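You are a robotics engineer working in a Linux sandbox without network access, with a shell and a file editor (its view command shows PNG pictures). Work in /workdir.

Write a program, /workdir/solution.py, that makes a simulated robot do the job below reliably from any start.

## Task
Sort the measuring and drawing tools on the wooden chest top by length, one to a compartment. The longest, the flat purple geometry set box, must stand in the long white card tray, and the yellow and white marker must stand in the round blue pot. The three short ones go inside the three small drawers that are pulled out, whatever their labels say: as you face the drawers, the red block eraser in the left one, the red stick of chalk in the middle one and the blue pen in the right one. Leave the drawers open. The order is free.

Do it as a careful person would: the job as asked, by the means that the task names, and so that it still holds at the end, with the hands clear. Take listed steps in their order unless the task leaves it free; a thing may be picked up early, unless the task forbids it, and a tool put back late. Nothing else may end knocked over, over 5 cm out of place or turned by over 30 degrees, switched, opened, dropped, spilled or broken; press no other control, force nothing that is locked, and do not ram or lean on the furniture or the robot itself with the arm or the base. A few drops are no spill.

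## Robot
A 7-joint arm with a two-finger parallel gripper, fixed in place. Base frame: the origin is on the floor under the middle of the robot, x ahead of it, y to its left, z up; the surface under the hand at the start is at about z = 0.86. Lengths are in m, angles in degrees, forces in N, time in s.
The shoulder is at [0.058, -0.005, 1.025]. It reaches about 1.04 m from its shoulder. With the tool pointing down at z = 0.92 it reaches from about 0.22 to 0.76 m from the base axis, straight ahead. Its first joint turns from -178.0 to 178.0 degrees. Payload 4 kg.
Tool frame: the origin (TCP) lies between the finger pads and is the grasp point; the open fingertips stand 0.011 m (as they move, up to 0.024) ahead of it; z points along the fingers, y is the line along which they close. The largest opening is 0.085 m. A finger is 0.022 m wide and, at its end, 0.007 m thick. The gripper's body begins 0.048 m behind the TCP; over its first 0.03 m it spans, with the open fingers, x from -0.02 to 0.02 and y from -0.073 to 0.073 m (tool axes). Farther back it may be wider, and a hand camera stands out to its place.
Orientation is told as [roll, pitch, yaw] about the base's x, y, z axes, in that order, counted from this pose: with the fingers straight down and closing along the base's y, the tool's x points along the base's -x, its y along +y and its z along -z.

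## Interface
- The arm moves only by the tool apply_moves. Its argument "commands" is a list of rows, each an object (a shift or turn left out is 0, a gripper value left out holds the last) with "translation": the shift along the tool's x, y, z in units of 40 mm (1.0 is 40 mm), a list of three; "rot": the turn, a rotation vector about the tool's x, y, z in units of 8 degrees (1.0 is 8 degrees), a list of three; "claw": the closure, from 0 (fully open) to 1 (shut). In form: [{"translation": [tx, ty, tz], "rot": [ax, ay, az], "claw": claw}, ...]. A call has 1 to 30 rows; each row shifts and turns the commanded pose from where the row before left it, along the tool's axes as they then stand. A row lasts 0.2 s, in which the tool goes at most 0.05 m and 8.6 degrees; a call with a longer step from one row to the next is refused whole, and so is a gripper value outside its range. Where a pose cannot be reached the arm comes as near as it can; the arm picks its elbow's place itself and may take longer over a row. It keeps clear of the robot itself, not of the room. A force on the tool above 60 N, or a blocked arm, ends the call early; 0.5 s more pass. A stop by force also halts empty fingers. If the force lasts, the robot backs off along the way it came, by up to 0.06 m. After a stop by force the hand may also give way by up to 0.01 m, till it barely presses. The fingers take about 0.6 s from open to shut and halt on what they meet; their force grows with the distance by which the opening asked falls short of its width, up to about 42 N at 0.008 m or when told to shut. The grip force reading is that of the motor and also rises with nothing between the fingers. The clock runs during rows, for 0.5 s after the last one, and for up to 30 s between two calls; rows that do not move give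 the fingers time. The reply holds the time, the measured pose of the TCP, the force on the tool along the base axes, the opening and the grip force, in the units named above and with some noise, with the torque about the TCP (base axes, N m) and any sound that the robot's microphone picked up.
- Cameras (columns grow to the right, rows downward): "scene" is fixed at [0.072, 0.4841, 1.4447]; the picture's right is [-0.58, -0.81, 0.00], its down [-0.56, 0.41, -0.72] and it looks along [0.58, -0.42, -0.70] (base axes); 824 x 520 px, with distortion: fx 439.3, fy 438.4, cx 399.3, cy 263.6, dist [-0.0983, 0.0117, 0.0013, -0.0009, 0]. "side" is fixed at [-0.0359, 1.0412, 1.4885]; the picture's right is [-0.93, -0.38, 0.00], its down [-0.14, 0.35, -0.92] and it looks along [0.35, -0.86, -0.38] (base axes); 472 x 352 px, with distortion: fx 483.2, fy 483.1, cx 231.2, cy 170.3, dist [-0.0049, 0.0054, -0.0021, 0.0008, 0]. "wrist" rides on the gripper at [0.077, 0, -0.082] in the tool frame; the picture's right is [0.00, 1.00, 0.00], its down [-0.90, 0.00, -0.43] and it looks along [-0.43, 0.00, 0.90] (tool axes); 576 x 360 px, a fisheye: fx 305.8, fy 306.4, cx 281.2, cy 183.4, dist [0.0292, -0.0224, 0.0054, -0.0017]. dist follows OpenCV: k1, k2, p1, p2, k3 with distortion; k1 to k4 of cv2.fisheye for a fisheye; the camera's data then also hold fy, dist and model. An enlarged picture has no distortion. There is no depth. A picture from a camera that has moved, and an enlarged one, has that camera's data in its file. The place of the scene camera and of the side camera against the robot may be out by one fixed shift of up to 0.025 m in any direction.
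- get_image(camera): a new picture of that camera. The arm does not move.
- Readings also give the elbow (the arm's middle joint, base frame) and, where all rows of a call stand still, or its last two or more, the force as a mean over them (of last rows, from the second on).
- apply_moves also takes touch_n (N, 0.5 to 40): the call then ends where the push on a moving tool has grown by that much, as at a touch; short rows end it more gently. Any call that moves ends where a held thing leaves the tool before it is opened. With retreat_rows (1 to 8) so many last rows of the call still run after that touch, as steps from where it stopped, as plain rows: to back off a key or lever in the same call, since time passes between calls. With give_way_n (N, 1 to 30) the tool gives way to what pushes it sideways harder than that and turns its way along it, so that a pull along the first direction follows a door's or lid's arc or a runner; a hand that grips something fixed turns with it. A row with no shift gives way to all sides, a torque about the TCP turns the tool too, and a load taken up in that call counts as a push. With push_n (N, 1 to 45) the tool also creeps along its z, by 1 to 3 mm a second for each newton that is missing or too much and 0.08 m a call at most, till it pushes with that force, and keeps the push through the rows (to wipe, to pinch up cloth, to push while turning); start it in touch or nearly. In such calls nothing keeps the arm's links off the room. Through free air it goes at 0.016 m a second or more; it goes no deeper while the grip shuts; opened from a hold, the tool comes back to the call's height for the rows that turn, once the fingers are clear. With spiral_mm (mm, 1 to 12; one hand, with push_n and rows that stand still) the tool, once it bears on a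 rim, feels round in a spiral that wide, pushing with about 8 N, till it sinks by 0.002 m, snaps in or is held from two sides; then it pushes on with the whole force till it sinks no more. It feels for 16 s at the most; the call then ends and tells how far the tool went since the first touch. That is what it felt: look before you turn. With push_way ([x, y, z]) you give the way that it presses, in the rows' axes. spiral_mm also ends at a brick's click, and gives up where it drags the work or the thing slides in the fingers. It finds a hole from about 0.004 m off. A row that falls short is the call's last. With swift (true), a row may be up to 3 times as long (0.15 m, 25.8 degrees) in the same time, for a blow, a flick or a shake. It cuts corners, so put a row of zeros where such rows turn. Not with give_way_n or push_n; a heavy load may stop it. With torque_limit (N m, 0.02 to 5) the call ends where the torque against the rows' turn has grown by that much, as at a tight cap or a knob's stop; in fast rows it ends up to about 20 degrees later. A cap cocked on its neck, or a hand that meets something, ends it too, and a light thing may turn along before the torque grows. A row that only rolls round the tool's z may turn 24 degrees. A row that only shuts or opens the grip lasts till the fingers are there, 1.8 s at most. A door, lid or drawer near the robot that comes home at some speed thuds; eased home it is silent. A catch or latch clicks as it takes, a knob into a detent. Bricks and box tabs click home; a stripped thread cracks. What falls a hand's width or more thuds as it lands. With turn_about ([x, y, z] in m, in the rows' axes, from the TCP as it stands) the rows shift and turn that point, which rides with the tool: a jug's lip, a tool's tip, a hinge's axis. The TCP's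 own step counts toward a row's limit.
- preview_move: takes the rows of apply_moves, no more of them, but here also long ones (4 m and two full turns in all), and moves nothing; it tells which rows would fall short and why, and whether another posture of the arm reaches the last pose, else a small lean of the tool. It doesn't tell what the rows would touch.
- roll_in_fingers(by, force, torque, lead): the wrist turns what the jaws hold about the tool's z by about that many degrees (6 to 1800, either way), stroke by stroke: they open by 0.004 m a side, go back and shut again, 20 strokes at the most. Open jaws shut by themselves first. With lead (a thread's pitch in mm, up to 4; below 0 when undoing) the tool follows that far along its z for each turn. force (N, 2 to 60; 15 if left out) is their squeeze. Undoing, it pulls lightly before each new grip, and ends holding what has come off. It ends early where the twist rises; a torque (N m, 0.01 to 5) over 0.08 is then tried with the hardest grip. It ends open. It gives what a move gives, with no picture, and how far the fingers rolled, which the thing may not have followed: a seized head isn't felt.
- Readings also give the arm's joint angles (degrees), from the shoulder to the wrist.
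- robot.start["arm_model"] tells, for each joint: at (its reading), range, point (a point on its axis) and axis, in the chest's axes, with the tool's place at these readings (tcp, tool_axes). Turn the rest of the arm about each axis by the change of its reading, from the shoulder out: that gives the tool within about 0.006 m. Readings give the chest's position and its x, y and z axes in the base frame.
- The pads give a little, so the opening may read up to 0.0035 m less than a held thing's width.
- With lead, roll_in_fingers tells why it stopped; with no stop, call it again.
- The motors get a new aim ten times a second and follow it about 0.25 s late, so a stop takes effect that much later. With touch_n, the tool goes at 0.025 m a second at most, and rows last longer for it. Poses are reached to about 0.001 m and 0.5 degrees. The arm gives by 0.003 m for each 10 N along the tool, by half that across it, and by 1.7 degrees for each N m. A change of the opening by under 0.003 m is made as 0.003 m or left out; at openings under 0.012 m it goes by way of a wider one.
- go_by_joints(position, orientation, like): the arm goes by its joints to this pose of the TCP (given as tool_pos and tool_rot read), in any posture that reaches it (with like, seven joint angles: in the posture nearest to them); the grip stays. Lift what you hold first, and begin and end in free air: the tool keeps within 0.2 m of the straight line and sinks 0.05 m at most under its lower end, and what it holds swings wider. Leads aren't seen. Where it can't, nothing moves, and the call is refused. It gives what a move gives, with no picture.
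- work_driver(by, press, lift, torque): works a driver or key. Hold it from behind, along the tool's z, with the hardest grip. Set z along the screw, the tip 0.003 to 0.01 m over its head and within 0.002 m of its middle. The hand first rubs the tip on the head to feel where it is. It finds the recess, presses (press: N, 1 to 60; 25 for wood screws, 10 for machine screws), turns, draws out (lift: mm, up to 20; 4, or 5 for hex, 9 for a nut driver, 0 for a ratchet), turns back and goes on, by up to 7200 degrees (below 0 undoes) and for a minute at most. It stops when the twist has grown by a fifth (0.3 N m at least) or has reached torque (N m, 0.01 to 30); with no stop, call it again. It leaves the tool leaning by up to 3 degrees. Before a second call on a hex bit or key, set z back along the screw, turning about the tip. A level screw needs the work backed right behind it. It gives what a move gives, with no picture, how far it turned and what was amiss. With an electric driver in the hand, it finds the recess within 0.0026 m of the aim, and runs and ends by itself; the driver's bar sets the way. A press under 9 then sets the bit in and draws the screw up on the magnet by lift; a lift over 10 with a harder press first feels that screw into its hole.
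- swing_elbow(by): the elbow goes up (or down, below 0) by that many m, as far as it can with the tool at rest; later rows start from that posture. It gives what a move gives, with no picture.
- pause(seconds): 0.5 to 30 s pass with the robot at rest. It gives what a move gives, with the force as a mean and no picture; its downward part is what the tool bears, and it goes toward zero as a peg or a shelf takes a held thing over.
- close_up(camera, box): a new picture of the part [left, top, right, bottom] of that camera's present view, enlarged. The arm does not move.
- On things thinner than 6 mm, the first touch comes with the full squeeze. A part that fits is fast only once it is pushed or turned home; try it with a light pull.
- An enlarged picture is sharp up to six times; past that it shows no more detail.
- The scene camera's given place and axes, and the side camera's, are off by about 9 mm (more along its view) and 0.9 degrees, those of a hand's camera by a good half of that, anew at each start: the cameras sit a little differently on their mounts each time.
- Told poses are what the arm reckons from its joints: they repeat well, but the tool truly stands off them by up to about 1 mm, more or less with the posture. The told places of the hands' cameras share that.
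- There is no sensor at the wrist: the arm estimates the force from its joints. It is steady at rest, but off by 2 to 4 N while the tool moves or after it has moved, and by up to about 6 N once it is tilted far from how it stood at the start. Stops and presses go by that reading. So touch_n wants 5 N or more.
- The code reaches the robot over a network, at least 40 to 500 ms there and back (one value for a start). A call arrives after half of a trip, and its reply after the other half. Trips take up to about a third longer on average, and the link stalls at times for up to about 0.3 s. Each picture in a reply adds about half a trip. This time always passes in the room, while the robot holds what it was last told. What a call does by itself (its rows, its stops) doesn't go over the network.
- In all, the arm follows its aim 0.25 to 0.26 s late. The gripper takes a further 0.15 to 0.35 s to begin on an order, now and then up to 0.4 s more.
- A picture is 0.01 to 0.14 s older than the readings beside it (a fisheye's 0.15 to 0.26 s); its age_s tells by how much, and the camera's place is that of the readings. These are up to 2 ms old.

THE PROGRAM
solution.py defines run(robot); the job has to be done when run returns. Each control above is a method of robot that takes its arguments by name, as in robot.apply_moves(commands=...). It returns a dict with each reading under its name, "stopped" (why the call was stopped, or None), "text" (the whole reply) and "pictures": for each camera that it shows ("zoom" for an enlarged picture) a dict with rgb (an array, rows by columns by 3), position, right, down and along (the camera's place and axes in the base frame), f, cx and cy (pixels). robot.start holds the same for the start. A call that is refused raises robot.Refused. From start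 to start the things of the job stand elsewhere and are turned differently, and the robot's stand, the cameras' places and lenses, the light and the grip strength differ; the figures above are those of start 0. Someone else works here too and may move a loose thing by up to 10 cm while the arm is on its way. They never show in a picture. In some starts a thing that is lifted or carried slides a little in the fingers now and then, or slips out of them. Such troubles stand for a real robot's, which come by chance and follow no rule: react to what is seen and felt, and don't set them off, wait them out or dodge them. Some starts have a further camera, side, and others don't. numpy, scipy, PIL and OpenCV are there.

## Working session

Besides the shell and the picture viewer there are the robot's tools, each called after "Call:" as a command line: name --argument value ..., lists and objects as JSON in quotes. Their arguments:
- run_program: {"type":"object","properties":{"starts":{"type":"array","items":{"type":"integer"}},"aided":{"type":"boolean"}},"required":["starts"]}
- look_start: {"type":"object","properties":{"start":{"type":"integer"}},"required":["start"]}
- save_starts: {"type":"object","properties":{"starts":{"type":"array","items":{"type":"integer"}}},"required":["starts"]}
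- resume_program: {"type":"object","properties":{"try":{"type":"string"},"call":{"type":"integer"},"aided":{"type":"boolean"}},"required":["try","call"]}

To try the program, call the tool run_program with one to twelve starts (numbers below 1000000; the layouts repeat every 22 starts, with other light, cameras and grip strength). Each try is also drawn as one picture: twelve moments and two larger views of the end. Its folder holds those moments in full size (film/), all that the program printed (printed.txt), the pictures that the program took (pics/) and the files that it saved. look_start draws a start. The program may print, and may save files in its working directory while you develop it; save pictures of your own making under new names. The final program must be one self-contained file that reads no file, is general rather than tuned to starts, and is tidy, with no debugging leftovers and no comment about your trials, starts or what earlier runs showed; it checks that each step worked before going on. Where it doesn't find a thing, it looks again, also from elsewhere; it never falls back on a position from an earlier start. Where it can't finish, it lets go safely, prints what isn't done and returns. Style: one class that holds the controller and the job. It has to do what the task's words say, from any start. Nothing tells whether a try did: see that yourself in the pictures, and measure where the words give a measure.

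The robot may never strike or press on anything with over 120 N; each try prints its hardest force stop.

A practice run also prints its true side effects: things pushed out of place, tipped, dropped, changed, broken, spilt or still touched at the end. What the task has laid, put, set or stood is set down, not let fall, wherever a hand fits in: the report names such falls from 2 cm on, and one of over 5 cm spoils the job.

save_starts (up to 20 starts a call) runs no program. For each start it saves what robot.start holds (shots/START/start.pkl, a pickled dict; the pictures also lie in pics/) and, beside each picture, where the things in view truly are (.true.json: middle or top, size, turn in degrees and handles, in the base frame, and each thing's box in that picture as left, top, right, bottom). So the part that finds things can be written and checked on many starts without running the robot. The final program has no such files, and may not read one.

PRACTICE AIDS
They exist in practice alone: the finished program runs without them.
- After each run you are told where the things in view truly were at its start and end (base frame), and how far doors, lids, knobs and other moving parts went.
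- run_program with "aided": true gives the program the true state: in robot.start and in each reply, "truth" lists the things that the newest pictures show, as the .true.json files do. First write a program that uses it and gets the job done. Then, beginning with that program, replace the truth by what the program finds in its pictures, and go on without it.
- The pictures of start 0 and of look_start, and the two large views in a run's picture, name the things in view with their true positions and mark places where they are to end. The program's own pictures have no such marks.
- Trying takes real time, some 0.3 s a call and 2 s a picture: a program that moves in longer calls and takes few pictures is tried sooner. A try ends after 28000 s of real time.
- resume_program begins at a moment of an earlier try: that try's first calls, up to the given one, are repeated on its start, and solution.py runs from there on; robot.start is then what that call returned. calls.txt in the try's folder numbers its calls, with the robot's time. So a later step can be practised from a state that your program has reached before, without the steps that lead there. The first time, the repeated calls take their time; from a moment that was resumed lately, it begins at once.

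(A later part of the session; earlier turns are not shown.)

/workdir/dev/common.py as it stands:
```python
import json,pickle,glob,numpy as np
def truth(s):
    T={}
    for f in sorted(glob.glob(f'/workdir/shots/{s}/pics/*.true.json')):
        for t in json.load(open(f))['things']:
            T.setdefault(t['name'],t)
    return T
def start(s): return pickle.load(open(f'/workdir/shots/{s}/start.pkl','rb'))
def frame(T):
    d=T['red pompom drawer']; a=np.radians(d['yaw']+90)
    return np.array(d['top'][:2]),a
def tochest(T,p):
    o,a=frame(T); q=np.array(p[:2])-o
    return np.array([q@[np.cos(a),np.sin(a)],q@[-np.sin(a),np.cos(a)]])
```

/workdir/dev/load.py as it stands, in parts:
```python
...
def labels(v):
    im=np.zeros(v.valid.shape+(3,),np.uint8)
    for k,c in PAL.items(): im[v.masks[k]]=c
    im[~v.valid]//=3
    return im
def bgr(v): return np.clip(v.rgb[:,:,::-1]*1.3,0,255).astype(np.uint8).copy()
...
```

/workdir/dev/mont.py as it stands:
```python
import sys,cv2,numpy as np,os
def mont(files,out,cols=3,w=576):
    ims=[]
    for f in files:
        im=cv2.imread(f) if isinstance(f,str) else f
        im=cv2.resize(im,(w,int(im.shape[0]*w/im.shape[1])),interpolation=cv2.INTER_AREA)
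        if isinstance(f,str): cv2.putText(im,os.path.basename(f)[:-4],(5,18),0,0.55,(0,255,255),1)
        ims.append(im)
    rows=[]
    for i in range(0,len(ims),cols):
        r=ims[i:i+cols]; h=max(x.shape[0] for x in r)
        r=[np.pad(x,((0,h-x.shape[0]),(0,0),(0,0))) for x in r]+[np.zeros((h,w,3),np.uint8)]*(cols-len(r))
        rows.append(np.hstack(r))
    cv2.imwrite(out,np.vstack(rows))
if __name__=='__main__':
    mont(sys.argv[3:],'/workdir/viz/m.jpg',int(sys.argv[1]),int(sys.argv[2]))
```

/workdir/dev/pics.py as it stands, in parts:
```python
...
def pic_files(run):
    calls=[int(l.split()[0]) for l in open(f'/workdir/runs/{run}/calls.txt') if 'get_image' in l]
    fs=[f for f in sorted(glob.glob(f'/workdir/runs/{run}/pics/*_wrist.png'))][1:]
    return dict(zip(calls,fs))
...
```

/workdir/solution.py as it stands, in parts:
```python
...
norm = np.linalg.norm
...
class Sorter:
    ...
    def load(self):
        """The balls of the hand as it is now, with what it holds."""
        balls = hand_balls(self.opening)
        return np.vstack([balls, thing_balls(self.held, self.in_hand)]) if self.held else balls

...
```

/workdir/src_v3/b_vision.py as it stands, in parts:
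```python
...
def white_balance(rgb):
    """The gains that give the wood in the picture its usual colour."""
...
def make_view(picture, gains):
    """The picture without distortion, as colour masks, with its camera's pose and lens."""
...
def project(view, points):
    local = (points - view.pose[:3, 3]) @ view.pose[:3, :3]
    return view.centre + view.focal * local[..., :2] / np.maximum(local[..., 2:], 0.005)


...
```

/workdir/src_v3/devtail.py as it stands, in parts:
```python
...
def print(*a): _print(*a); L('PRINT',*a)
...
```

Call:
run_program --starts '[333,334,335,336,337,338,339,340,341,342,343]'

```text
start 333: the program ran to its end; ended at 821 s after 349 calls; force stops 0; side effects: none; picture: runs/041_start333/film.png
truly, at the start (base frame, m): geometry set middle [0.587, -0.049, 0.872], turned 45.0 degrees; display tray middle [0.698, 0.082, 0.895], turned 156.0 degrees; red chalk middle [0.464, 0.178, 0.865], turned 143.0 degrees; red pompom drawer top [0.508, 0.392, 0.871], turned -45.0 degrees; red eraser middle [0.437, 0.27, 0.865], turned 97.0 degrees; red eraser drawer top [0.42, 0.48, 0.871], turned -45.0 degrees; marker middle [0.29, 0.331, 0.866], turned -134.0 degrees; blue pen pot middle [0.189, 0.505, 0.91], turned 54.0 degrees; blue pen middle [0.382, 0.141, 0.864], turned 53.0 degrees; red chalk drawer middle [0.581, 0.288, 0.888], slid to 0.12 (shut 0.0, open 0.12); red pompom drawer middle [0.493, 0.376, 0.888], slid to 0.12 (shut 0.0, open 0.12); pink chalk drawer middle [0.666, 0.373, 1.188], slid to 0.0 (shut 0.0, open 0.12); yellow chalk drawer middle [0.666, 0.373, 1.113], slid to 0.0 (shut 0.0, open 0.12); white chalk drawer middle [0.666, 0.373, 1.263], slid to 0.0 (shut 0.0, open 0.12); green chalk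 drawer middle [0.666, 0.373, 1.038], slid to 0.0 (shut 0.0, open 0.12); pink pompom drawer middle [0.577, 0.461, 1.188], slid to 0.0 (shut 0.0, open 0.12)
truly, at the end (base frame, m): geometry set middle [0.699, 0.082, 0.964], turned -24.0 degrees; display tray middle [0.698, 0.082, 0.895], turned 156.0 degrees; red chalk middle [0.49, 0.373, 0.876], turned 135.0 degrees; red pompom drawer top [0.508, 0.392, 0.871], turned -45.0 degrees; red eraser middle [0.395, 0.455, 0.877], turned 135.0 degrees; red eraser drawer top [0.42, 0.48, 0.871], turned -45.0 degrees; marker middle [0.179, 0.523, 0.938], turned -129.0 degrees; blue pen pot middle [0.189, 0.505, 0.91], turned 54.0 degrees; blue pen middle [0.585, 0.307, 0.876], turned -23.0 degrees; red chalk drawer top [0.597, 0.304, 0.871], turned -45.0 degrees; pink eraser drawer middle [0.489, 0.549, 1.188], slid to 0.0 (shut 0.0, open 0.12); white eraser drawer middle [0.489, 0.549, 1.263], slid to 0.0 (shut 0.0, open 0.12); pink pompom drawer middle [0.577, 0.461, 1.188], slid to 0.0 (shut 0.0, open 0.12); yellow eraser drawer middle [0.489, 0.549, 1.113], slid to 0.0 (shut 0.0, open 0.12); white pompom drawer middle [0.577, 0.461, 1.263], slid to 0.0 (shut 0.0, open 0.12); yellow pompom drawer middle [0.577, 0.461, 1.113], slid to 0.0 (shut 0.0, open 0.12)
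truly, parts that move: red chalk drawer slides from 0 (shut) to 120 (open) mm: 120 at the start, 119.9 to 120 on the way, 119.9 at the end; red pompom drawer slides from 0 (shut) to 120 (open) mm: 120 at the start, 119.9 to 120 on the way, 119.9 at the end; pink chalk drawer slides from 0 (shut) to 120 (open) mm: 0 at the start, 0 to 0 on the way, 0 at the end; yellow chalk drawer slides from 0 (shut) to 120 (open) mm: 0 at the start, 0 to 0 on the way, 0 at the end; white chalk drawer slides from 0 (shut) to 120 (open) mm: 0 at the start, 0 to 0 on the way, 0 at the end; green chalk drawer slides from 0 (shut) to 120 (open) mm: 0 at the start, 0 to 0 on the way, 0 at the end; pink pompom drawer slides from 0 (shut) to 120 (open) mm: 0 at the start, 0 to 0 on the way, 0 at the end; yellow magnet drawer slides from 0 (shut) to 120 (open) mm: 0 at the start, 0 to 0 on the way, 0 at the end
Trying again: the chalk slipped out of the fingers.
Trying again: the chalk slipped out of the fingers.
Trying again: the chalk slipped out of the fingers.
Trying again: the marker slipped out of the fingers.

start 334: the program ran to its end; ended at 1174 s after 515 calls; force stops 0; side effects: none; picture: runs/041_start334/film.png
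truly, at the start (base frame, m): geometry set middle [0.622, -0.014, 0.872], turned 45.0 degrees; display tray middle [0.82, 0.027, 0.895], turned 119.0 degrees; red chalk middle [0.464, 0.241, 0.865], turned -152.0 degrees; red pompom drawer top [0.544, 0.427, 0.871], turned -45.0 degrees; red eraser middle [0.416, 0.369, 0.865], turned 78.0 degrees; red eraser drawer top [0.455, 0.516, 0.871], turned -45.0 degrees; marker middle [0.171, 0.498, 0.866], turned 47.0 degrees; blue pen pot middle [0.259, 0.374, 0.91], turned -179.0 degrees; blue pen middle [0.358, 0.21, 0.864], turned 48.0 degrees; red chalk drawer top [0.632, 0.339, 0.871], turned -45.0 degrees
truly, at the end (base frame, m): geometry set middle [0.822, 0.025, 0.964], turned -37.0 degrees; display tray middle [0.82, 0.027, 0.895], turned 119.0 degrees; red chalk middle [0.525, 0.407, 0.876], turned -45.0 degrees; red pompom drawer top [0.544, 0.428, 0.871], turned -45.0 degrees; red eraser middle [0.431, 0.49, 0.877], turned -45.0 degrees; red eraser drawer top [0.455, 0.516, 0.871], turned -45.0 degrees; marker middle [0.242, 0.383, 0.937], turned 76.0 degrees; blue pen pot middle [0.259, 0.374, 0.91], turned -179.0 degrees; blue pen middle [0.622, 0.341, 0.876], turned -21.0 degrees; red chalk drawer top [0.632, 0.339, 0.871], turned -45.0 degrees; pink eraser drawer middle [0.524, 0.585, 1.188], slid to 0.0 (shut 0.0, open 0.12); white eraser drawer middle [0.524, 0.585, 1.263], slid to 0.0 (shut 0.0, open 0.12); pink pompom drawer middle [0.613, 0.496, 1.188], slid to 0.0 (shut 0.0, open 0.12); yellow eraser drawer middle [0.524, 0.585, 1.113], slid to 0.0 (shut 0.0, open 0.12); white pompom drawer middle [0.613, 0.496, 1.263], slid to 0.0 (shut 0.0, open 0.12); yellow pompom drawer middle [0.613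, 0.496, 1.113], slid to 0.0 (shut 0.0, open 0.12)
truly, parts that move: pink pompom drawer slides from 0 (shut) to 120 (open) mm: 0 at the start, 0 to 0 on the way, 0 at the end; white pompom drawer slides from 0 (shut) to 120 (open) mm: 0 at the start, 0 to 0 on the way, 0 at the end; yellow pompom drawer slides from 0 (shut) to 120 (open) mm: 0 at the start, 0 to 0 on the way, 0 at the end; pink eraser drawer slides from 0 (shut) to 120 (open) mm: 0 at the start, 0 to 0 on the way, 0 at the end; white eraser drawer slides from 0 (shut) to 120 (open) mm: 0 at the start, 0 to 0 on the way, 0 at the end; yellow eraser drawer slides from 0 (shut) to 120 (open) mm: 0 at the start, 0 to 0 on the way, 0 at the end; yellow chalk drawer slides from 0 (shut) to 120 (open) mm: 0 at the start, 0 to 0 on the way, 0 at the end; pink chalk drawer slides from 0 (shut) to 120 (open) mm: 0 at the start, 0 to 0 on the way, 0 at the end
Skipping a look: there is no clear route for the arm.
Trying again: the marker was not found.
Skipping a look: there is no clear route for the arm.
Trying again: the marker was not found.
Skipping a look: there is no clear route for the arm.
Trying again: the marker was not found.
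Not done: the marker was not seen in its compartment.

start 335: the program ran to its end; ended at 622 s after 266 calls; force stops 0; side effects: none; picture: runs/041_start335/film.png
truly, at the start (base frame, m): geometry set middle [0.587, -0.049, 0.872], turned 45.0 degrees; display tray middle [0.699, 0.108, 0.895], turned -50.0 degrees; red chalk middle [0.448, 0.178, 0.865], turned 44.0 degrees; red pompom drawer top [0.508, 0.392, 0.871], turned -45.0 degrees; red eraser middle [0.329, 0.343, 0.865], turned 32.0 degrees; red eraser drawer top [0.42, 0.48, 0.871], turned -45.0 degrees; marker middle [0.206, 0.385, 0.866], turned 31.0 degrees; blue pen pot middle [0.165, 0.56, 0.91], turned -52.0 degrees; blue pen middle [0.313, 0.245, 0.864], turned 28.0 degrees; red chalk drawer top [0.597, 0.304, 0.871], turned -45.0 degrees; pink pompom drawer middle [0.577, 0.461, 1.188], slid to 0.0 (shut 0.0, open 0.12); yellow pompom drawer middle [0.577, 0.461, 1.113], slid to 0.0 (shut 0.0, open 0.12); pink chalk drawer middle [0.666, 0.373, 1.188], slid to 0.0 (shut 0.0, open 0.12); yellow chalk drawer middle [0.666, 0.373, 1.113], slid to 0.0 (shut 0.0, open 0.12); white pompom drawer middle [0.577, 0.461, 1.263], slid to 0.0 (shut 0.0, open 0.12); green pompom drawer middle [0.577, 0.461, 1.038], slid to 0.0 (shut 0.0, open 0.12)
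truly, at the end (base frame, m): geometry set middle [0.7, 0.108, 0.964], turned -26.0 degrees; display tray middle [0.699, 0.108, 0.895], turned -50.0 degrees; red chalk middle [0.486, 0.375, 0.876], turned 135.0 degrees; red pompom drawer top [0.508, 0.392, 0.871], turned -45.0 degrees; red eraser middle [0.399, 0.461, 0.877], turned -45.0 degrees; red eraser drawer top [0.42, 0.481, 0.871], turned -45.0 degrees; marker middle [0.152, 0.579, 0.938], turned -104.0 degrees; blue pen pot middle [0.165, 0.56, 0.91], turned -52.0 degrees; blue pen middle [0.586, 0.308, 0.876], turned -21.0 degrees; red chalk drawer top [0.597, 0.304, 0.871], turned -45.0 degrees; pink eraser drawer middle [0.489, 0.549, 1.188], slid to 0.0 (shut 0.0, open 0.12); white eraser drawer middle [0.489, 0.549, 1.263], slid to 0.0 (shut 0.0, open 0.12); pink pompom drawer middle [0.577, 0.461, 1.188], slid to 0.0 (shut 0.0, open 0.12); yellow eraser drawer middle [0.489, 0.549, 1.113], slid to 0.0 (shut 0.0, open 0.12); white pompom drawer middle [0.577, 0.461, 1.263], slid to 0.0 (shut 0.0, open 0.12); yellow pompom drawer middle [0.577, 0.461, 1.113], slid to 0.0 (shut 0.0, open 0.12)
truly, parts that move: pink pompom drawer slides from 0 (shut) to 120 (open) mm: 0 at the start, 0 to 0 on the way, 0 at the end; yellow pompom drawer slides from 0 (shut) to 120 (open) mm: 0 at the start, 0 to 0 on the way, 0 at the end; pink chalk drawer slides from 0 (shut) to 120 (open) mm: 0 at the start, 0 to 0 on the way, 0 at the end; yellow chalk drawer slides from 0 (shut) to 120 (open) mm: 0 at the start, 0 to 0 on the way, 0 at the end; white pompom drawer slides from 0 (shut) to 120 (open) mm: 0 at the start, 0 to 0 on the way, 0 at the end; green pompom drawer slides from 0 (shut) to 120 (open) mm: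 0 at the start, 0 to 0 on the way, 0 at the end; green chalk drawer slides from 0 (shut) to 120 (open) mm: 0 at the start, 0 to 0 on the way, 0 at the end; white chalk drawer slides from 0 (shut) to 120 (open) mm: 0 at the start, 0 to 0 on the way, 0 at the end
Trying again: the marker slipped out of the fingers.

start 336: the program ran to its end; ended at 515 s after 238 calls; force stops 0; side effects: none; picture: runs/041_start336/film.png
truly, at the start (base frame, m): geometry set middle [0.622, -0.014, 0.872], turned 45.0 degrees; display tray middle [0.742, 0.095, 0.895], turned 132.0 degrees; red chalk middle [0.515, 0.225, 0.865], turned 101.0 degrees; red pompom drawer top [0.544, 0.427, 0.871], turned -45.0 degrees; red eraser middle [0.363, 0.354, 0.865], turned 161.0 degrees; red eraser drawer top [0.455, 0.516, 0.871], turned -45.0 degrees; marker middle [0.116, 0.504, 0.866], turned -163.0 degrees; blue pen pot middle [0.215, 0.407, 0.91], turned -9.0 degrees; blue pen middle [0.394, 0.232, 0.864], turned 59.0 degrees; red chalk drawer top [0.632, 0.339, 0.871], turned -45.0 degrees; green thread reel middle [0.141, 0.636, 0.878], turned -45.0 degrees
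truly, at the end (base frame, m): geometry set middle [0.743, 0.094, 0.964], turned -37.0 degrees; display tray middle [0.742, 0.095, 0.895], turned 132.0 degrees; red chalk middle [0.525, 0.411, 0.876], turned 135.0 degrees; red pompom drawer top [0.544, 0.428, 0.871], turned -45.0 degrees; red eraser middle [0.433, 0.492, 0.877], turned 135.0 degrees; red eraser drawer top [0.455, 0.516, 0.871], turned -45.0 degrees; marker middle [0.195, 0.413, 0.938], turned -130.0 degrees; blue pen pot middle [0.215, 0.407, 0.91], turned -9.0 degrees; blue pen middle [0.623, 0.344, 0.876], turned -21.0 degrees; red chalk drawer top [0.632, 0.339, 0.871], turned -45.0 degrees; pink eraser drawer middle [0.524, 0.585, 1.188], slid to 0.0 (shut 0.0, open 0.12); white eraser drawer middle [0.524, 0.585, 1.263], slid to 0.0 (shut 0.0, open 0.12); pink pompom drawer middle [0.613, 0.496, 1.188], slid to 0.0 (shut 0.0, open 0.12); yellow eraser drawer middle [0.524, 0.585, 1.113], slid to 0.0 (shut 0.0, open 0.12); white pompom drawer middle [0.613, 0.496, 1.263], slid to 0.0 (shut 0.0, open 0.12); yellow pompom drawer middle [0.613, 0.496, 1.113], slid to 0.0 (shut 0.0, open 0.12)
truly, parts that move: yellow peg drawer slides from 0 (shut) to 120 (open) mm: 0 at the start, 0 to 0 on the way, 0 at the end; yellow bell drawer slides from 0 (shut) to 120 (open) mm: 0 at the start, 0 to 0 on the way, 0 at the end; pink peg drawer slides from 0 (shut) to 120 (open) mm: 0 at the start, 0 to 0 on the way, 0 at the end; pink bell drawer slides from 0 (shut) to 120 (open) mm: 0 at the start, 0 to 0 on the way, 0 at the end; green peg drawer slides from 0 (shut) to 120 (open) mm: 0 at the start, 0 to 0 on the way, 0 at the end; pink eraser drawer slides from 0 (shut) to 120 (open) mm: 0 at the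 start, 0 to 0 on the way, 0 at the end; yellow eraser drawer slides from 0 (shut) to 120 (open) mm: 0 at the start, 0 to 0 on the way, 0 at the end; white eraser drawer slides from 0 (shut) to 120 (open) mm: 0 at the start, 0 to 0 on the way, 0 at the end
Skipping a look: there is no clear route for the arm.

start 337: the program ran to its end; ended at 597 s after 246 calls; force stops 0; side effects: none; picture: runs/041_start337/film.png
truly, at the start (base frame, m): geometry set middle [0.587, -0.049, 0.872], turned 45.0 degrees; display tray middle [0.656, 0.137, 0.895], turned -45.0 degrees; red chalk middle [0.437, 0.16, 0.865], turned -11.0 degrees; red pompom drawer top [0.508, 0.392, 0.871], turned -45.0 degrees; red eraser middle [0.358, 0.277, 0.865], turned -28.0 degrees; red eraser drawer top [0.42, 0.48, 0.871], turned -45.0 degrees; marker middle [0.174, 0.533, 0.866], turned -33.0 degrees; blue pen pot middle [0.283, 0.509, 0.91], turned 19.0 degrees; blue pen middle [0.361, 0.149, 0.864], turned 46.0 degrees; red chalk drawer top [0.597, 0.304, 0.871], turned -45.0 degrees; red pompom drawer middle [0.493, 0.376, 0.888], slid to 0.12 (shut 0.0, open 0.12); red eraser drawer middle [0.404, 0.465, 0.888], slid to 0.12 (shut 0.0, open 0.12); pink pompom drawer middle [0.577, 0.461, 1.188], slid to 0.0 (shut 0.0, open 0.12); yellow pompom drawer middle [0.577, 0.461, 1.113], slid to 0.0 (shut 0.0, open 0.12); pink eraser drawer middle [0.489, 0.549, 1.188], slid to 0.0 (shut 0.0, open 0.12); yellow eraser drawer middle [0.489, 0.549, 1.113], slid to 0.0 (shut 0.0, open 0.12)
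truly, at the end (base frame, m): geometry set middle [0.657, 0.135, 0.964], turned -21.0 degrees; display tray middle [0.656, 0.136, 0.895], turned -45.0 degrees; red chalk middle [0.49, 0.372, 0.876], turned -45.0 degrees; red pompom drawer top [0.508, 0.392, 0.871], turned -45.0 degrees; red eraser middle [0.401, 0.46, 0.877], turned -45.0 degrees; red eraser drawer top [0.42, 0.48, 0.871], turned -45.0 degrees; marker middle [0.302, 0.519, 0.938], turned 128.0 degrees; blue pen pot middle [0.282, 0.509, 0.91], turned 19.0 degrees; blue pen middle [0.587, 0.307, 0.876], turned -21.0 degrees; red chalk drawer top [0.597, 0.304, 0.871], turned -45.0 degrees; pink eraser drawer middle [0.489, 0.549, 1.188], slid to 0.0 (shut 0.0, open 0.12); white eraser drawer middle [0.489, 0.549, 1.263], slid to 0.0 (shut 0.0, open 0.12); pink pompom drawer middle [0.577, 0.461, 1.188], slid to 0.0 (shut 0.0, open 0.12); yellow eraser drawer middle [0.489, 0.549, 1.113], slid to 0.0 (shut 0.0, open 0.12); white pompom drawer middle [0.577, 0.461, 1.263], slid to 0.0 (shut 0.0, open 0.12); yellow pompom drawer middle [0.577, 0.461, 1.113], slid to 0.0 (shut 0.0, open 0.12)
truly, parts that move: red pompom drawer slides from 0 (shut) to 120 (open) mm: 120 at the start, 119.9 to 120 on the way, 119.9 at the end; red eraser drawer slides from 0 (shut) to 120 (open) mm: 120 at the start, 120 to 120 on the way, 120 at the end; pink pompom drawer slides from 0 (shut) to 120 (open) mm: 0 at the start, 0 to 0 on the way, 0 at the end; yellow pompom drawer slides from 0 (shut) to 120 (open) mm: 0 at the start, 0 to 0 on the way, 0 at the end; pink eraser drawer slides from 0 (shut) to 120 (open) mm: 0 at the start, 0 to 0 on the way, 0 at the end; yellow eraser drawer slides from 0 (shut) to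 120 (open) mm: 0 at the start, 0 to 0 on the way, 0 at the end; green pompom drawer slides from 0 (shut) to 120 (open) mm: 0 at the start, 0 to 0 on the way, 0 at the end; white pompom drawer slides from 0 (shut) to 120 (open) mm: 0 at the start, 0 to 0 on the way, 0 at the end

start 338: the program ran to its end; ended at 685 s after 280 calls; force stops 0; side effects: none; picture: runs/041_start338/film.png
truly, at the start (base frame, m): geometry set middle [0.622, -0.014, 0.872], turned 45.0 degrees; display tray middle [0.781, 0.089, 0.895], turned -68.0 degrees; red chalk middle [0.464, 0.209, 0.865], turned 23.0 degrees; red pompom drawer top [0.544, 0.427, 0.871], turned -45.0 degrees; red eraser middle [0.426, 0.3, 0.865], turned -42.0 degrees; red eraser drawer top [0.455, 0.516, 0.871], turned -45.0 degrees; marker middle [0.136, 0.476, 0.866], turned -144.0 degrees; blue pen pot middle [0.222, 0.562, 0.91], turned -126.0 degrees; blue pen middle [0.385, 0.193, 0.864], turned 72.0 degrees; red chalk drawer top [0.632, 0.339, 0.871], turned -45.0 degrees; green thread reel middle [0.141, 0.636, 0.878], turned -45.0 degrees; pink peg drawer middle [0.436, 0.673, 1.188], slid to 0.0 (shut 0.0, open 0.12); white peg drawer middle [0.436, 0.673, 1.263], slid to 0.0 (shut 0.0, open 0.12)
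truly, at the end (base frame, m): geometry set middle [0.786, 0.088, 0.964], turned -44.0 degrees; display tray middle [0.782, 0.088, 0.895], turned -68.0 degrees; red chalk middle [0.524, 0.409, 0.876], turned 135.0 degrees; red pompom drawer top [0.544, 0.428, 0.871], turned -45.0 degrees; red eraser middle [0.437, 0.496, 0.877], turned -45.0 degrees; red eraser drawer top [0.455, 0.516, 0.871], turned -45.0 degrees; marker middle [0.219, 0.584, 0.938], turned 12.0 degrees; blue pen pot middle [0.222, 0.561, 0.91], turned -126.0 degrees; blue pen middle [0.622, 0.344, 0.876], turned -21.0 degrees; red chalk drawer top [0.632, 0.339, 0.871], turned -45.0 degrees; pink eraser drawer middle [0.524, 0.585, 1.188], slid to 0.0 (shut 0.0, open 0.12); white eraser drawer middle [0.524, 0.585, 1.263], slid to 0.0 (shut 0.0, open 0.12); pink pompom drawer middle [0.613, 0.496, 1.188], slid to 0.0 (shut 0.0, open 0.12); yellow eraser drawer middle [0.524, 0.585, 1.113], slid to 0.0 (shut 0.0, open 0.12); white pompom drawer middle [0.613, 0.496, 1.263], slid to 0.0 (shut 0.0, open 0.12); yellow pompom drawer middle [0.613, 0.496, 1.113], slid to 0.0 (shut 0.0, open 0.12)
truly, parts that move: pink peg drawer slides from 0 (shut) to 120 (open) mm: 0 at the start, 0 to 0 on the way, 0 at the end; white peg drawer slides from 0 (shut) to 120 (open) mm: 0 at the start, 0 to 0 on the way, 0 at the end; pink eraser drawer slides from 0 (shut) to 120 (open) mm: 0 at the start, 0 to 0 on the way, 0 at the end; pink pompom drawer slides from 0 (shut) to 120 (open) mm: 0 at the start, 0 to 0 on the way, 0 at the end; white eraser drawer slides from 0 (shut) to 120 (open) mm: 0 at the start, 0 to 0 on the way, 0 at the end; white pompom drawer slides from 0 (shut) to 120 (open) mm: 0 at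 the start, 0 to 0 on the way, 0 at the end; yellow eraser drawer slides from 0 (shut) to 120 (open) mm: 0 at the start, 0 to 0 on the way, 0 at the end; yellow pompom drawer slides from 0 (shut) to 120 (open) mm: 0 at the start, 0 to 0 on the way, 0 at the end
Trying again: the marker is not where it was.
Skipping a look: there is no clear route for the arm.
Trying again: the marker is not where it was.
Skipping a look: there is no clear route for the arm.

start 339: the program ran to its end; ended at 629 s after 269 calls; force stops 0; side effects: none; picture: runs/041_start339/film.png
truly, at the start (base frame, m): geometry set middle [0.587, -0.049, 0.872], turned 45.0 degrees; display tray middle [0.747, 0.054, 0.895], turned -30.0 degrees; red chalk middle [0.448, 0.162, 0.865], turned 140.0 degrees; red pompom drawer top [0.508, 0.392, 0.871], turned -45.0 degrees; red eraser middle [0.345, 0.337, 0.865], turned -139.0 degrees; red eraser drawer top [0.42, 0.48, 0.871], turned -45.0 degrees; marker middle [0.269, 0.308, 0.866], turned -165.0 degrees; blue pen pot middle [0.186, 0.563, 0.91], turned 34.0 degrees; blue pen middle [0.357, 0.226, 0.864], turned 132.0 degrees; red chalk drawer top [0.597, 0.304, 0.871], turned -45.0 degrees; red eraser drawer middle [0.404, 0.465, 0.888], slid to 0.12 (shut 0.0, open 0.12); pink eraser drawer middle [0.489, 0.549, 1.188], slid to 0.0 (shut 0.0, open 0.12); yellow eraser drawer middle [0.489, 0.549, 1.113], slid to 0.0 (shut 0.0, open 0.12); red pompom drawer middle [0.493, 0.376, 0.888], slid to 0.12 (shut 0.0, open 0.12); pink pompom drawer middle [0.577, 0.461, 1.188], slid to 0.0 (shut 0.0, open 0.12); yellow pompom drawer middle [0.577, 0.461, 1.113], slid to 0.0 (shut 0.0, open 0.12)
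truly, at the end (base frame, m): geometry set middle [0.748, 0.052, 0.964], turned -30.0 degrees; display tray middle [0.747, 0.054, 0.895], turned -30.0 degrees; red chalk middle [0.487, 0.37, 0.876], turned -45.0 degrees; red pompom drawer top [0.508, 0.392, 0.871], turned -45.0 degrees; red eraser middle [0.4, 0.459, 0.877], turned 135.0 degrees; red eraser drawer top [0.42, 0.48, 0.871], turned -45.0 degrees; marker middle [0.173, 0.581, 0.938], turned -134.0 degrees; blue pen pot middle [0.187, 0.563, 0.91], turned 34.0 degrees; blue pen middle [0.585, 0.305, 0.876], turned -21.0 degrees; red chalk drawer top [0.597, 0.304, 0.871], turned -45.0 degrees; pink eraser drawer middle [0.489, 0.549, 1.188], slid to 0.0 (shut 0.0, open 0.12); white eraser drawer middle [0.489, 0.549, 1.263], slid to 0.0 (shut 0.0, open 0.12); pink pompom drawer middle [0.577, 0.461, 1.188], slid to 0.0 (shut 0.0, open 0.12); yellow eraser drawer middle [0.489, 0.549, 1.113], slid to 0.0 (shut 0.0, open 0.12); white pompom drawer middle [0.577, 0.461, 1.263], slid to 0.0 (shut 0.0, open 0.12); yellow pompom drawer middle [0.577, 0.461, 1.113], slid to 0.0 (shut 0.0, open 0.12)
truly, parts that move: red eraser drawer slides from 0 (shut) to 120 (open) mm: 120 at the start, 119.9 to 120 on the way, 119.9 at the end; pink eraser drawer slides from 0 (shut) to 120 (open) mm: 0 at the start, 0 to 0 on the way, 0 at the end; yellow eraser drawer slides from 0 (shut) to 120 (open) mm: 0 at the start, 0 to 0 on the way, 0 at the end; red pompom drawer slides from 0 (shut) to 120 (open) mm: 120 at the start, 120 to 120 on the way, 120 at the end; pink pompom drawer slides from 0 (shut) to 120 (open) mm: 0 at the start, 0 to 0 on the way, 0 at the end; yellow pompom drawer slides from 0 (shut) to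 120 (open) mm: 0 at the start, 0 to 0 on the way, 0 at the end; white pompom drawer slides from 0 (shut) to 120 (open) mm: 0 at the start, 0 to 0 on the way, 0 at the end; green pompom drawer slides from 0 (shut) to 120 (open) mm: 0 at the start, 0 to 0 on the way, 0 at the end

start 340: the program ran to its end; ended at 569 s after 249 calls; force stops 0; side effects: none; picture: runs/041_start340/film.png
truly, at the start (base frame, m): geometry set middle [0.38, -0.4, 0.872], turned 0.0 degrees; display tray middle [0.55, -0.403, 0.895], turned 86.0 degrees; red chalk middle [0.412, -0.131, 0.865], turned 133.0 degrees; red eraser middle [0.438, 0.059, 0.865], turned 135.0 degrees; red eraser drawer top [0.637, 0.092, 0.871], turned -90.0 degrees; marker middle [0.463, 0.162, 0.866], turned 125.0 degrees; blue pen pot middle [0.424, 0.359, 0.91], turned 89.0 degrees; blue pen middle [0.375, -0.048, 0.864], turned -71.0 degrees; red chalk drawer top [0.637, -0.158, 0.871], turned -90.0 degrees; pink magnet drawer middle [0.734, -0.283, 1.188], slid to 0.0 (shut 0.0, open 0.12); yellow magnet drawer middle [0.734, -0.283, 1.113], slid to 0.0 (shut 0.0, open 0.12); white magnet drawer middle [0.734, -0.283, 1.263], slid to 0.0 (shut 0.0, open 0.12); pink marble drawer middle [0.734, -0.408, 1.188], slid to 0.0 (shut 0.0, open 0.12); pink chalk drawer middle [0.734, -0.158, 1.188], slid to 0.0 (shut 0.0, open 0.12); green magnet drawer middle [0.734, -0.283, 1.038], slid to 0.0 (shut 0.0, open 0.12); yellow marble drawer middle [0.734, -0.408, 1.113], slid to 0.0 (shut 0.0, open 0.12)
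truly, at the end (base frame, m): geometry set middle [0.549, -0.403, 0.964], turned -70.0 degrees; display tray middle [0.55, -0.403, 0.895], turned 86.0 degrees; red chalk middle [0.61, -0.033, 0.876], turned 90.0 degrees; red pompom drawer top [0.637, -0.033, 0.871], turned -90.0 degrees; red eraser middle [0.61, 0.093, 0.877], turned -90.0 degrees; red eraser drawer top [0.637, 0.092, 0.871], turned -90.0 degrees; marker middle [0.446, 0.359, 0.937], turned -101.0 degrees; blue pen pot middle [0.424, 0.359, 0.91], turned 89.0 degrees; blue pen middle [0.64, -0.171, 0.876], turned 66.0 degrees; red chalk drawer top [0.637, -0.158, 0.871], turned -90.0 degrees; pink pompom drawer middle [0.734, -0.033, 1.188], slid to 0.0 (shut 0.0, open 0.12); white pompom drawer middle [0.734, -0.033, 1.263], slid to 0.0 (shut 0.0, open 0.12); pink eraser drawer middle [0.734, 0.092, 1.188], slid to 0.0 (shut 0.0, open 0.12); yellow pompom drawer middle [0.734, -0.033, 1.113], slid to 0.0 (shut 0.0, open 0.12); white eraser drawer middle [0.734, 0.092, 1.263], slid to 0.0 (shut 0.0, open 0.12); yellow eraser drawer middle [0.734, 0.092, 1.113], slid to 0.0 (shut 0.0, open 0.12)
truly, parts that move: pink magnet drawer slides from 0 (shut) to 120 (open) mm: 0 at the start, 0 to 0 on the way, 0 at the end; yellow magnet drawer slides from 0 (shut) to 120 (open) mm: 0 at the start, 0 to 0 on the way, 0 at the end; white magnet drawer slides from 0 (shut) to 120 (open) mm: 0 at the start, 0 to 0 on the way, 0 at the end; pink marble drawer slides from 0 (shut) to 120 (open) mm: 0 at the start, 0 to 0 on the way, 0 at the end; pink chalk drawer slides from 0 (shut) to 120 (open) mm: 0 at the start, 0 to 0 on the way, 0 at the end; green magnet drawer slides from 0 (shut) to 120 (open)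 mm: 0 at the start, 0 to 0 on the way, 0 at the end; yellow marble drawer slides from 0 (shut) to 120 (open) mm: 0 at the start, 0 to 0 on the way, 0 at the end; yellow chalk drawer slides from 0 (shut) to 120 (open) mm: 0 at the start, 0 to 0 on the way, 0 at the end

start 341: the program ran to its end; ended at 569 s after 241 calls; force stops 0; side effects: none; picture: runs/041_start341/film.png
truly, at the start (base frame, m): geometry set middle [0.587, -0.049, 0.872], turned 45.0 degrees; display tray middle [0.738, 0.075, 0.895], turned -40.0 degrees; red chalk middle [0.461, 0.183, 0.865], turned 33.0 degrees; red pompom drawer top [0.508, 0.392, 0.871], turned -45.0 degrees; red eraser middle [0.391, 0.312, 0.865], turned -57.0 degrees; red eraser drawer top [0.42, 0.48, 0.871], turned -45.0 degrees; marker middle [0.273, 0.328, 0.866], turned 80.0 degrees; blue pen pot middle [0.162, 0.448, 0.91], turned -21.0 degrees; blue pen middle [0.338, 0.174, 0.864], turned 21.0 degrees; red chalk drawer top [0.597, 0.304, 0.871], turned -45.0 degrees; white chalk drawer middle [0.666, 0.373, 1.263], slid to 0.0 (shut 0.0, open 0.12); white pompom drawer middle [0.577, 0.461, 1.263], slid to 0.0 (shut 0.0, open 0.12); pink chalk drawer middle [0.666, 0.373, 1.188], slid to 0.0 (shut 0.0, open 0.12); black chalk drawer middle [0.666, 0.373, 1.338], slid to 0.0 (shut 0.0, open 0.12); pink pompom drawer middle [0.577, 0.461, 1.188], slid to 0.0 (shut 0.0, open 0.12); black pompom drawer middle [0.577, 0.461, 1.338], slid to 0.0 (shut 0.0, open 0.12)
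truly, at the end (base frame, m): geometry set middle [0.74, 0.074, 0.964], turned -28.0 degrees; display tray middle [0.738, 0.075, 0.895], turned -40.0 degrees; red chalk middle [0.488, 0.374, 0.876], turned 134.0 degrees; red pompom drawer top [0.508, 0.392, 0.871], turned -45.0 degrees; red eraser middle [0.398, 0.457, 0.877], turned -45.0 degrees; red eraser drawer top [0.42, 0.48, 0.871], turned -45.0 degrees; marker middle [0.143, 0.456, 0.937], turned 53.0 degrees; blue pen pot middle [0.163, 0.448, 0.91], turned -21.0 degrees; blue pen middle [0.588, 0.308, 0.876], turned -22.0 degrees; red chalk drawer top [0.597, 0.304, 0.871], turned -45.0 degrees; pink eraser drawer middle [0.489, 0.549, 1.188], slid to 0.0 (shut 0.0, open 0.12); white eraser drawer middle [0.489, 0.549, 1.263], slid to 0.0 (shut 0.0, open 0.12); yellow eraser drawer middle [0.489, 0.549, 1.113], slid to 0.0 (shut 0.0, open 0.12); pink pompom drawer middle [0.577, 0.461, 1.188], slid to 0.0 (shut 0.0, open 0.12); white pompom drawer middle [0.577, 0.461, 1.263], slid to 0.0 (shut 0.0, open 0.12); yellow pompom drawer middle [0.577, 0.461, 1.113], slid to 0.0 (shut 0.0, open 0.12)
truly, parts that move: white chalk drawer slides from 0 (shut) to 120 (open) mm: 0 at the start, 0 to 0 on the way, 0 at the end; white pompom drawer slides from 0 (shut) to 120 (open) mm: 0 at the start, 0 to 0 on the way, 0 at the end; pink chalk drawer slides from 0 (shut) to 120 (open) mm: 0 at the start, 0 to 0 on the way, 0 at the end; black chalk drawer slides from 0 (shut) to 120 (open) mm: 0 at the start, 0 to 0 on the way, 0 at the end; pink pompom drawer slides from 0 (shut) to 120 (open) mm: 0 at the start, 0 to 0 on the way, 0 at the end; black pompom drawer slides from 0 (shut) to 120 (open) mm: 0 at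 the start, 0 to 0 on the way, 0 at the end; yellow chalk drawer slides from 0 (shut) to 120 (open) mm: 0 at the start, 0 to 0 on the way, 0 at the end; pink magnet drawer slides from 0 (shut) to 120 (open) mm: 0 at the start, 0 to 0 on the way, 0 at the end
Skipping a look: there is no clear route for the arm.

start 342: the program ran to its end; ended at 650 s after 288 calls; force stops 0; side effects: none; picture: runs/041_start342/film.png
truly, at the start (base frame, m): geometry set middle [0.587, 0.021, 0.872], turned 45.0 degrees; display tray middle [0.665, 0.163, 0.895], turned 118.0 degrees; red chalk middle [0.453, 0.236, 0.865], turned -81.0 degrees; red pompom drawer top [0.508, 0.463, 0.871], turned -45.0 degrees; red eraser middle [0.342, 0.388, 0.865], turned 3.0 degrees; red eraser drawer top [0.42, 0.551, 0.871], turned -45.0 degrees; marker middle [0.073, 0.498, 0.866], turned -97.0 degrees; blue pen pot middle [0.178, 0.56, 0.91], turned -56.0 degrees; blue pen middle [0.371, 0.206, 0.864], turned 33.0 degrees; red chalk drawer top [0.597, 0.374, 0.871], turned -45.0 degrees; red chalk drawer middle [0.581, 0.359, 0.888], slid to 0.12 (shut 0.0, open 0.12)
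truly, at the end (base frame, m): geometry set middle [0.665, 0.163, 0.964], turned -38.0 degrees; display tray middle [0.665, 0.163, 0.895], turned 118.0 degrees; red chalk middle [0.487, 0.443, 0.876], turned -44.0 degrees; red pompom drawer top [0.508, 0.463, 0.871], turned -45.0 degrees; red eraser middle [0.394, 0.525, 0.877], turned -45.0 degrees; red eraser drawer top [0.42, 0.551, 0.871], turned -45.0 degrees; marker middle [0.161, 0.571, 0.938], turned -119.0 degrees; blue pen pot middle [0.178, 0.56, 0.91], turned -56.0 degrees; blue pen middle [0.584, 0.376, 0.876], turned -21.0 degrees; red chalk drawer top [0.597, 0.375, 0.871], turned -45.0 degrees; pink pompom drawer middle [0.577, 0.532, 1.188], slid to 0.0 (shut 0.0, open 0.12); white pompom drawer middle [0.577, 0.532, 1.263], slid to 0.0 (shut 0.0, open 0.12); pink eraser drawer middle [0.489, 0.62, 1.188], slid to 0.0 (shut 0.0, open 0.12); yellow pompom drawer middle [0.577, 0.532, 1.113], slid to 0.0 (shut 0.0, open 0.12); white eraser drawer middle [0.489, 0.62, 1.263], slid to 0.0 (shut 0.0, open 0.12); yellow eraser drawer middle [0.489, 0.62, 1.113], slid to 0.0 (shut 0.0, open 0.12)
truly, parts that move: red chalk drawer slides from 0 (shut) to 120 (open) mm: 120 at the start, 119.9 to 120 on the way, 119.9 at the end; pink pompom drawer slides from 0 (shut) to 120 (open) mm: 0 at the start, 0 to 0 on the way, 0 at the end; yellow pompom drawer slides from 0 (shut) to 120 (open) mm: 0 at the start, 0 to 0 on the way, 0 at the end; white pompom drawer slides from 0 (shut) to 120 (open) mm: 0 at the start, 0 to 0 on the way, 0 at the end; pink chalk drawer slides from 0 (shut) to 120 (open) mm: 0 at the start, 0 to 0 on the way, 0 at the end; yellow chalk drawer slides from 0 (shut) to 120 (open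) mm: 0 at the start, 0 to 0 on the way, 0 at the end; white chalk drawer slides from 0 (shut) to 120 (open) mm: 0 at the start, 0 to 0 on the way, 0 at the end; yellow magnet drawer slides from 0 (shut) to 120 (open) mm: 0 at the start, 0 to 0 on the way, 0 at the end
Skipping a look: there is no clear route for the arm.
Trying again: the eraser is not where it was.

start 343: the program ran to its end; ended at 633 s after 262 calls; force stops 0; side effects: none; picture: runs/041_start343/film.png
truly, at the start (base frame, m): geometry set middle [0.552, -0.014, 0.872], turned 45.0 degrees; display tray middle [0.648, 0.128, 0.895], turned 118.0 degrees; red chalk middle [0.393, 0.224, 0.865], turned 50.0 degrees; red pompom drawer top [0.473, 0.427, 0.871], turned -45.0 degrees; red eraser middle [0.317, 0.317, 0.865], turned -68.0 degrees; marker middle [0.14, 0.454, 0.866], turned 30.0 degrees; blue pen pot middle [0.187, 0.568, 0.91], turned -40.0 degrees; blue pen middle [0.281, 0.209, 0.864], turned 25.0 degrees; red chalk drawer top [0.561, 0.339, 0.871], turned -45.0 degrees; red eraser drawer middle [0.369, 0.5, 0.888], slid to 0.12 (shut 0.0, open 0.12); pink eraser drawer middle [0.454, 0.585, 1.188], slid to 0.0 (shut 0.0, open 0.12); yellow eraser drawer middle [0.454, 0.585, 1.113], slid to 0.0 (shut 0.0, open 0.12); red pompom drawer middle [0.457, 0.412, 0.888], slid to 0.12 (shut 0.0, open 0.12); white eraser drawer middle [0.454, 0.585, 1.263], slid to 0.0 (shut 0.0, open 0.12); green eraser drawer middle [0.454, 0.585, 1.038], slid to 0.0 (shut 0.0, open 0.12); pink pompom drawer middle [0.542, 0.496, 1.188], slid to 0.0 (shut 0.0, open 0.12)
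truly, at the end (base frame, m): geometry set middle [0.64, 0.144, 0.964], turned 93.0 degrees; display tray middle [0.648, 0.128, 0.895], turned 118.0 degrees; red chalk middle [0.456, 0.406, 0.876], turned 136.0 degrees; red pompom drawer top [0.473, 0.428, 0.871], turned -45.0 degrees; red eraser middle [0.371, 0.501, 0.877], turned -45.0 degrees; red eraser drawer top [0.385, 0.516, 0.871], turned -45.0 degrees; marker middle [0.185, 0.589, 0.937], turned -156.0 degrees; blue pen pot middle [0.187, 0.568, 0.91], turned -40.0 degrees; blue pen middle [0.552, 0.344, 0.876], turned -21.0 degrees; red chalk drawer top [0.561, 0.339, 0.871], turned -45.0 degrees; pink pompom drawer middle [0.542, 0.496, 1.188], slid to 0.0 (shut 0.0, open 0.12); white pompom drawer middle [0.542, 0.496, 1.263], slid to 0.0 (shut 0.0, open 0.12); pink eraser drawer middle [0.454, 0.585, 1.188], slid to 0.0 (shut 0.0, open 0.12); yellow pompom drawer middle [0.542, 0.496, 1.113], slid to 0.0 (shut 0.0, open 0.12); white eraser drawer middle [0.454, 0.585, 1.263], slid to 0.0 (shut 0.0, open 0.12); yellow eraser drawer middle [0.454, 0.585, 1.113], slid to 0.0 (shut 0.0, open 0.12)
truly, parts that move: red eraser drawer slides from 0 (shut) to 120 (open) mm: 120 at the start, 120 to 120 on the way, 120 at the end; pink eraser drawer slides from 0 (shut) to 120 (open) mm: 0 at the start, 0 to 0 on the way, 0 at the end; yellow eraser drawer slides from 0 (shut) to 120 (open) mm: 0 at the start, 0 to 0 on the way, 0 at the end; red pompom drawer slides from 0 (shut) to 120 (open) mm: 120 at the start, 119.5 to 120 on the way, 119.5 at the end; white eraser drawer slides from 0 (shut) to 120 (open) mm: 0 at the start, 0 to 0 on the way, 0 at the end; green eraser drawer slides from 0 (shut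) to 120 (open) mm: 0 at the start, 0 to 0 on the way, 0 at the end; pink pompom drawer slides from 0 (shut) to 120 (open) mm: 0 at the start, 0 to 0 on the way, 0 at the end; yellow pompom drawer slides from 0 (shut) to 120 (open) mm: 0 at the start, 0 to 0 on the way, 0 at the end
Trying again: the eraser is not where it was.
```

```bash
cd /workdir && cat dev/pics.py | head -20; cat dev/load.py | cut -c1-200 | head -30; R=runs/041_start334; ls $R/pics | wc -l; ls $R/pics | sed -n '1,6p'; grep -n "get_image" $R/calls.txt | awk -F: '{printf "%s ", $2}' | cut -c1-300; echo; sed -n '1,4p' $R/calls.txt | cut -c1-160
```

```text
"""pictures of a plain run by call number: pics.py RUN COLS WIDTH call..."""
import sys,json,glob; sys.path.insert(0,'/workdir/dev')
from load import *
from mont import mont
def pic_files(run):
    calls=[int(l.split()[0]) for l in open(f'/workdir/runs/{run}/calls.txt') if 'get_image' in l]
    fs=[f for f in sorted(glob.glob(f'/workdir/runs/{run}/pics/*_wrist.png'))][1:]
    return dict(zip(calls,fs))
if __name__=='__main__':
    run=sys.argv[1]; F=pic_files(run); ims=[]; C=true_chest(int(run.split('start')[1]))
    print(len(F),max(F))
    for n in map(int,sys.argv[4:]):
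        j=json.load(open(F[n][:-3]+'json')); print(n,transform(inverse(C),j['position']).round(3),(np.array(j['along'])@C[:3,:3]).round(2))
        im=cv2.imread(F[n]); cv2.putText(im,str(n),(5,32),0,1,(0,255,255),2); ims.append(im)
    mont(ims,'/workdir/viz/m.jpg',int(sys.argv[2]),int(sys.argv[3]))
import sys,types,os
import numpy as np
np.set_printoptions(precision=4,suppress=True,linewidth=200)
SRC='/workdir/'+os.environ.get('SRC','src')
src=''.join(open(SRC+'/'+f).read() for f in sorted(os.listdir(SRC)) if f[1]=='_')
exec(compile(src,'sol','exec'))
from common import *
def true_chest(s):
    T={**truth(s%22)}; o,a=frame(T); return shift(*o,0.86)@turn('z',np.degrees(a))@shift(0.035)
PAL={'wood':(40,90,140),'grey':(170,170,170),'red':(0,0,255),'yellow':(0,255,255),'green':(0,255,0),'blue':(255,80,0),'purple':(255,0,255)}
def labels(v):
    im=np.zeros(v.valid.shape+(3,),np.uint8)
    for k,c in PAL.items(): im[v.masks[k]]=c
    im[~v.valid]//=3
    return im
def bgr(v): return np.clip(v.rgb[:,:,::-1]*1.3,0,255).astype(np.uint8).copy()
def rec(run):
    f=open(f'/workdir/runs/{run}/rec.pkl','rb'); R=[]
    while True:
        try: R.append(pickle.load(f))
        except EOFError: return R
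class Fake:
    Refused=ValueError
    def __init__(s,st): s.start=st; s.cur=st
    def pause(s,seconds): return s.cur
    def get_image(s,camera): return s.pic
def replay_views(run,which=None):
    R=rec(run); r=Fake(R[0][3]); S=Sorter(r); V=[]
    for n,name,kw,rep in R[1:]:
        if 't' in rep: r.cur=rep
226
000_scene.json
000_scene.png
000_side.json
000_side.png
000_wrist.json
000_wrist.png
5 11.7 s get_image 8 15.4 s get_image 11 22.1 s get_image 15 31.1 s get_image 18 35.9 s get_image 21 40.0 s get_image 24 43.3 s get_image 27 47.3 s get_image 31 69.5 s get_image 49 125.3 s get_image 55 146.0 s get_image 60 156.1 s get_image 65 164.8 s get_image 73 184.6 s get_image 84 207.9 s get_im

1 4.3 s go_by_joints
2 7.3 s go_by_joints
3 10.4 s go_by_joints
4 11.6 s pause
```

```bash
cd /workdir/dev && cmp ../solution.py ../final_v4.py && echo "solution.py == v4" && cat > v334.py <<'E'
import sys,json; sys.path.insert(0,'/workdir/dev')
from pics import *
F=pic_files('041_start334'); M=np.array([0.242,0.383,0.937]); out=[]
for n,f in F.items():
    j=json.load(open(f[:-3]+'json')); d=M-np.array(j['position']); a=np.degrees(np.arccos(d@j['along']/norm(d)))
    if 140<n<260: out.append('%d(%.2fm,%.0f)'%(n,norm(d),a))
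print(' '.join(out)); print(list(j))
E
python3 v334.py
```

```text
solution.py == v4
153(0.45m,55) 156(0.39m,62) 161(0.29m,36) 166(0.27m,52) 174(0.28m,30) 182(0.31m,3) 188(0.30m,0) 195(0.30m,2) 199(0.31m,2) 203(0.38m,38) 206(0.31m,15) 209(0.37m,35) 212(0.52m,54) 215(0.69m,64) 218(0.30m,1) 224(0.30m,2) 230(0.30m,1) 234(0.30m,1) 237(0.45m,47) 240(0.33m,24) 243(0.33m,23) 246(0.44m,47) 249(0.61m,60) 252(0.25m,23) 257(0.31m,25)
['position', 'right', 'down', 'along', 'f', 'cx', 'cy', 'fy', 'dist', 'model', 'age_s']
```

```bash
cd /workdir/dev && cat > w334.py <<'E'
import sys,json; sys.path.insert(0,'/workdir/dev')
from pics import *
RUN='041_start334'; F=pic_files(RUN)
def pic(f):
    j=json.load(open(f[:-3]+'json')); j['rgb']=cv2.imread(f)[:,:,::-1].copy(); return j
gains=white_balance(pic(f'/workdir/runs/{RUN}/pics/000_wrist.png')['rgb']); print('gains',gains)
M=np.array([0.242,0.383,0.937]); top=[];bot=[]
for n in (182,188,195,199,206):
    v=make_view(pic(F[n]),gains); x,y=project(v,M).astype(int); sl=np.s_[y-70:y+70,x-70:x+70]
    top.append(cv2.resize(bgr(v)[sl],None,fx=1.8,fy=1.8)); bot.append(cv2.resize(labels(v)[sl],None,fx=1.8,fy=1.8,interpolation=0))
cv2.imwrite('/workdir/viz/m334.png',np.vstack([np.hstack(top),np.hstack(bot)]))
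E
python3 w334.py
```

```text
gains [1.1798 1.1268 1.04  ]
```

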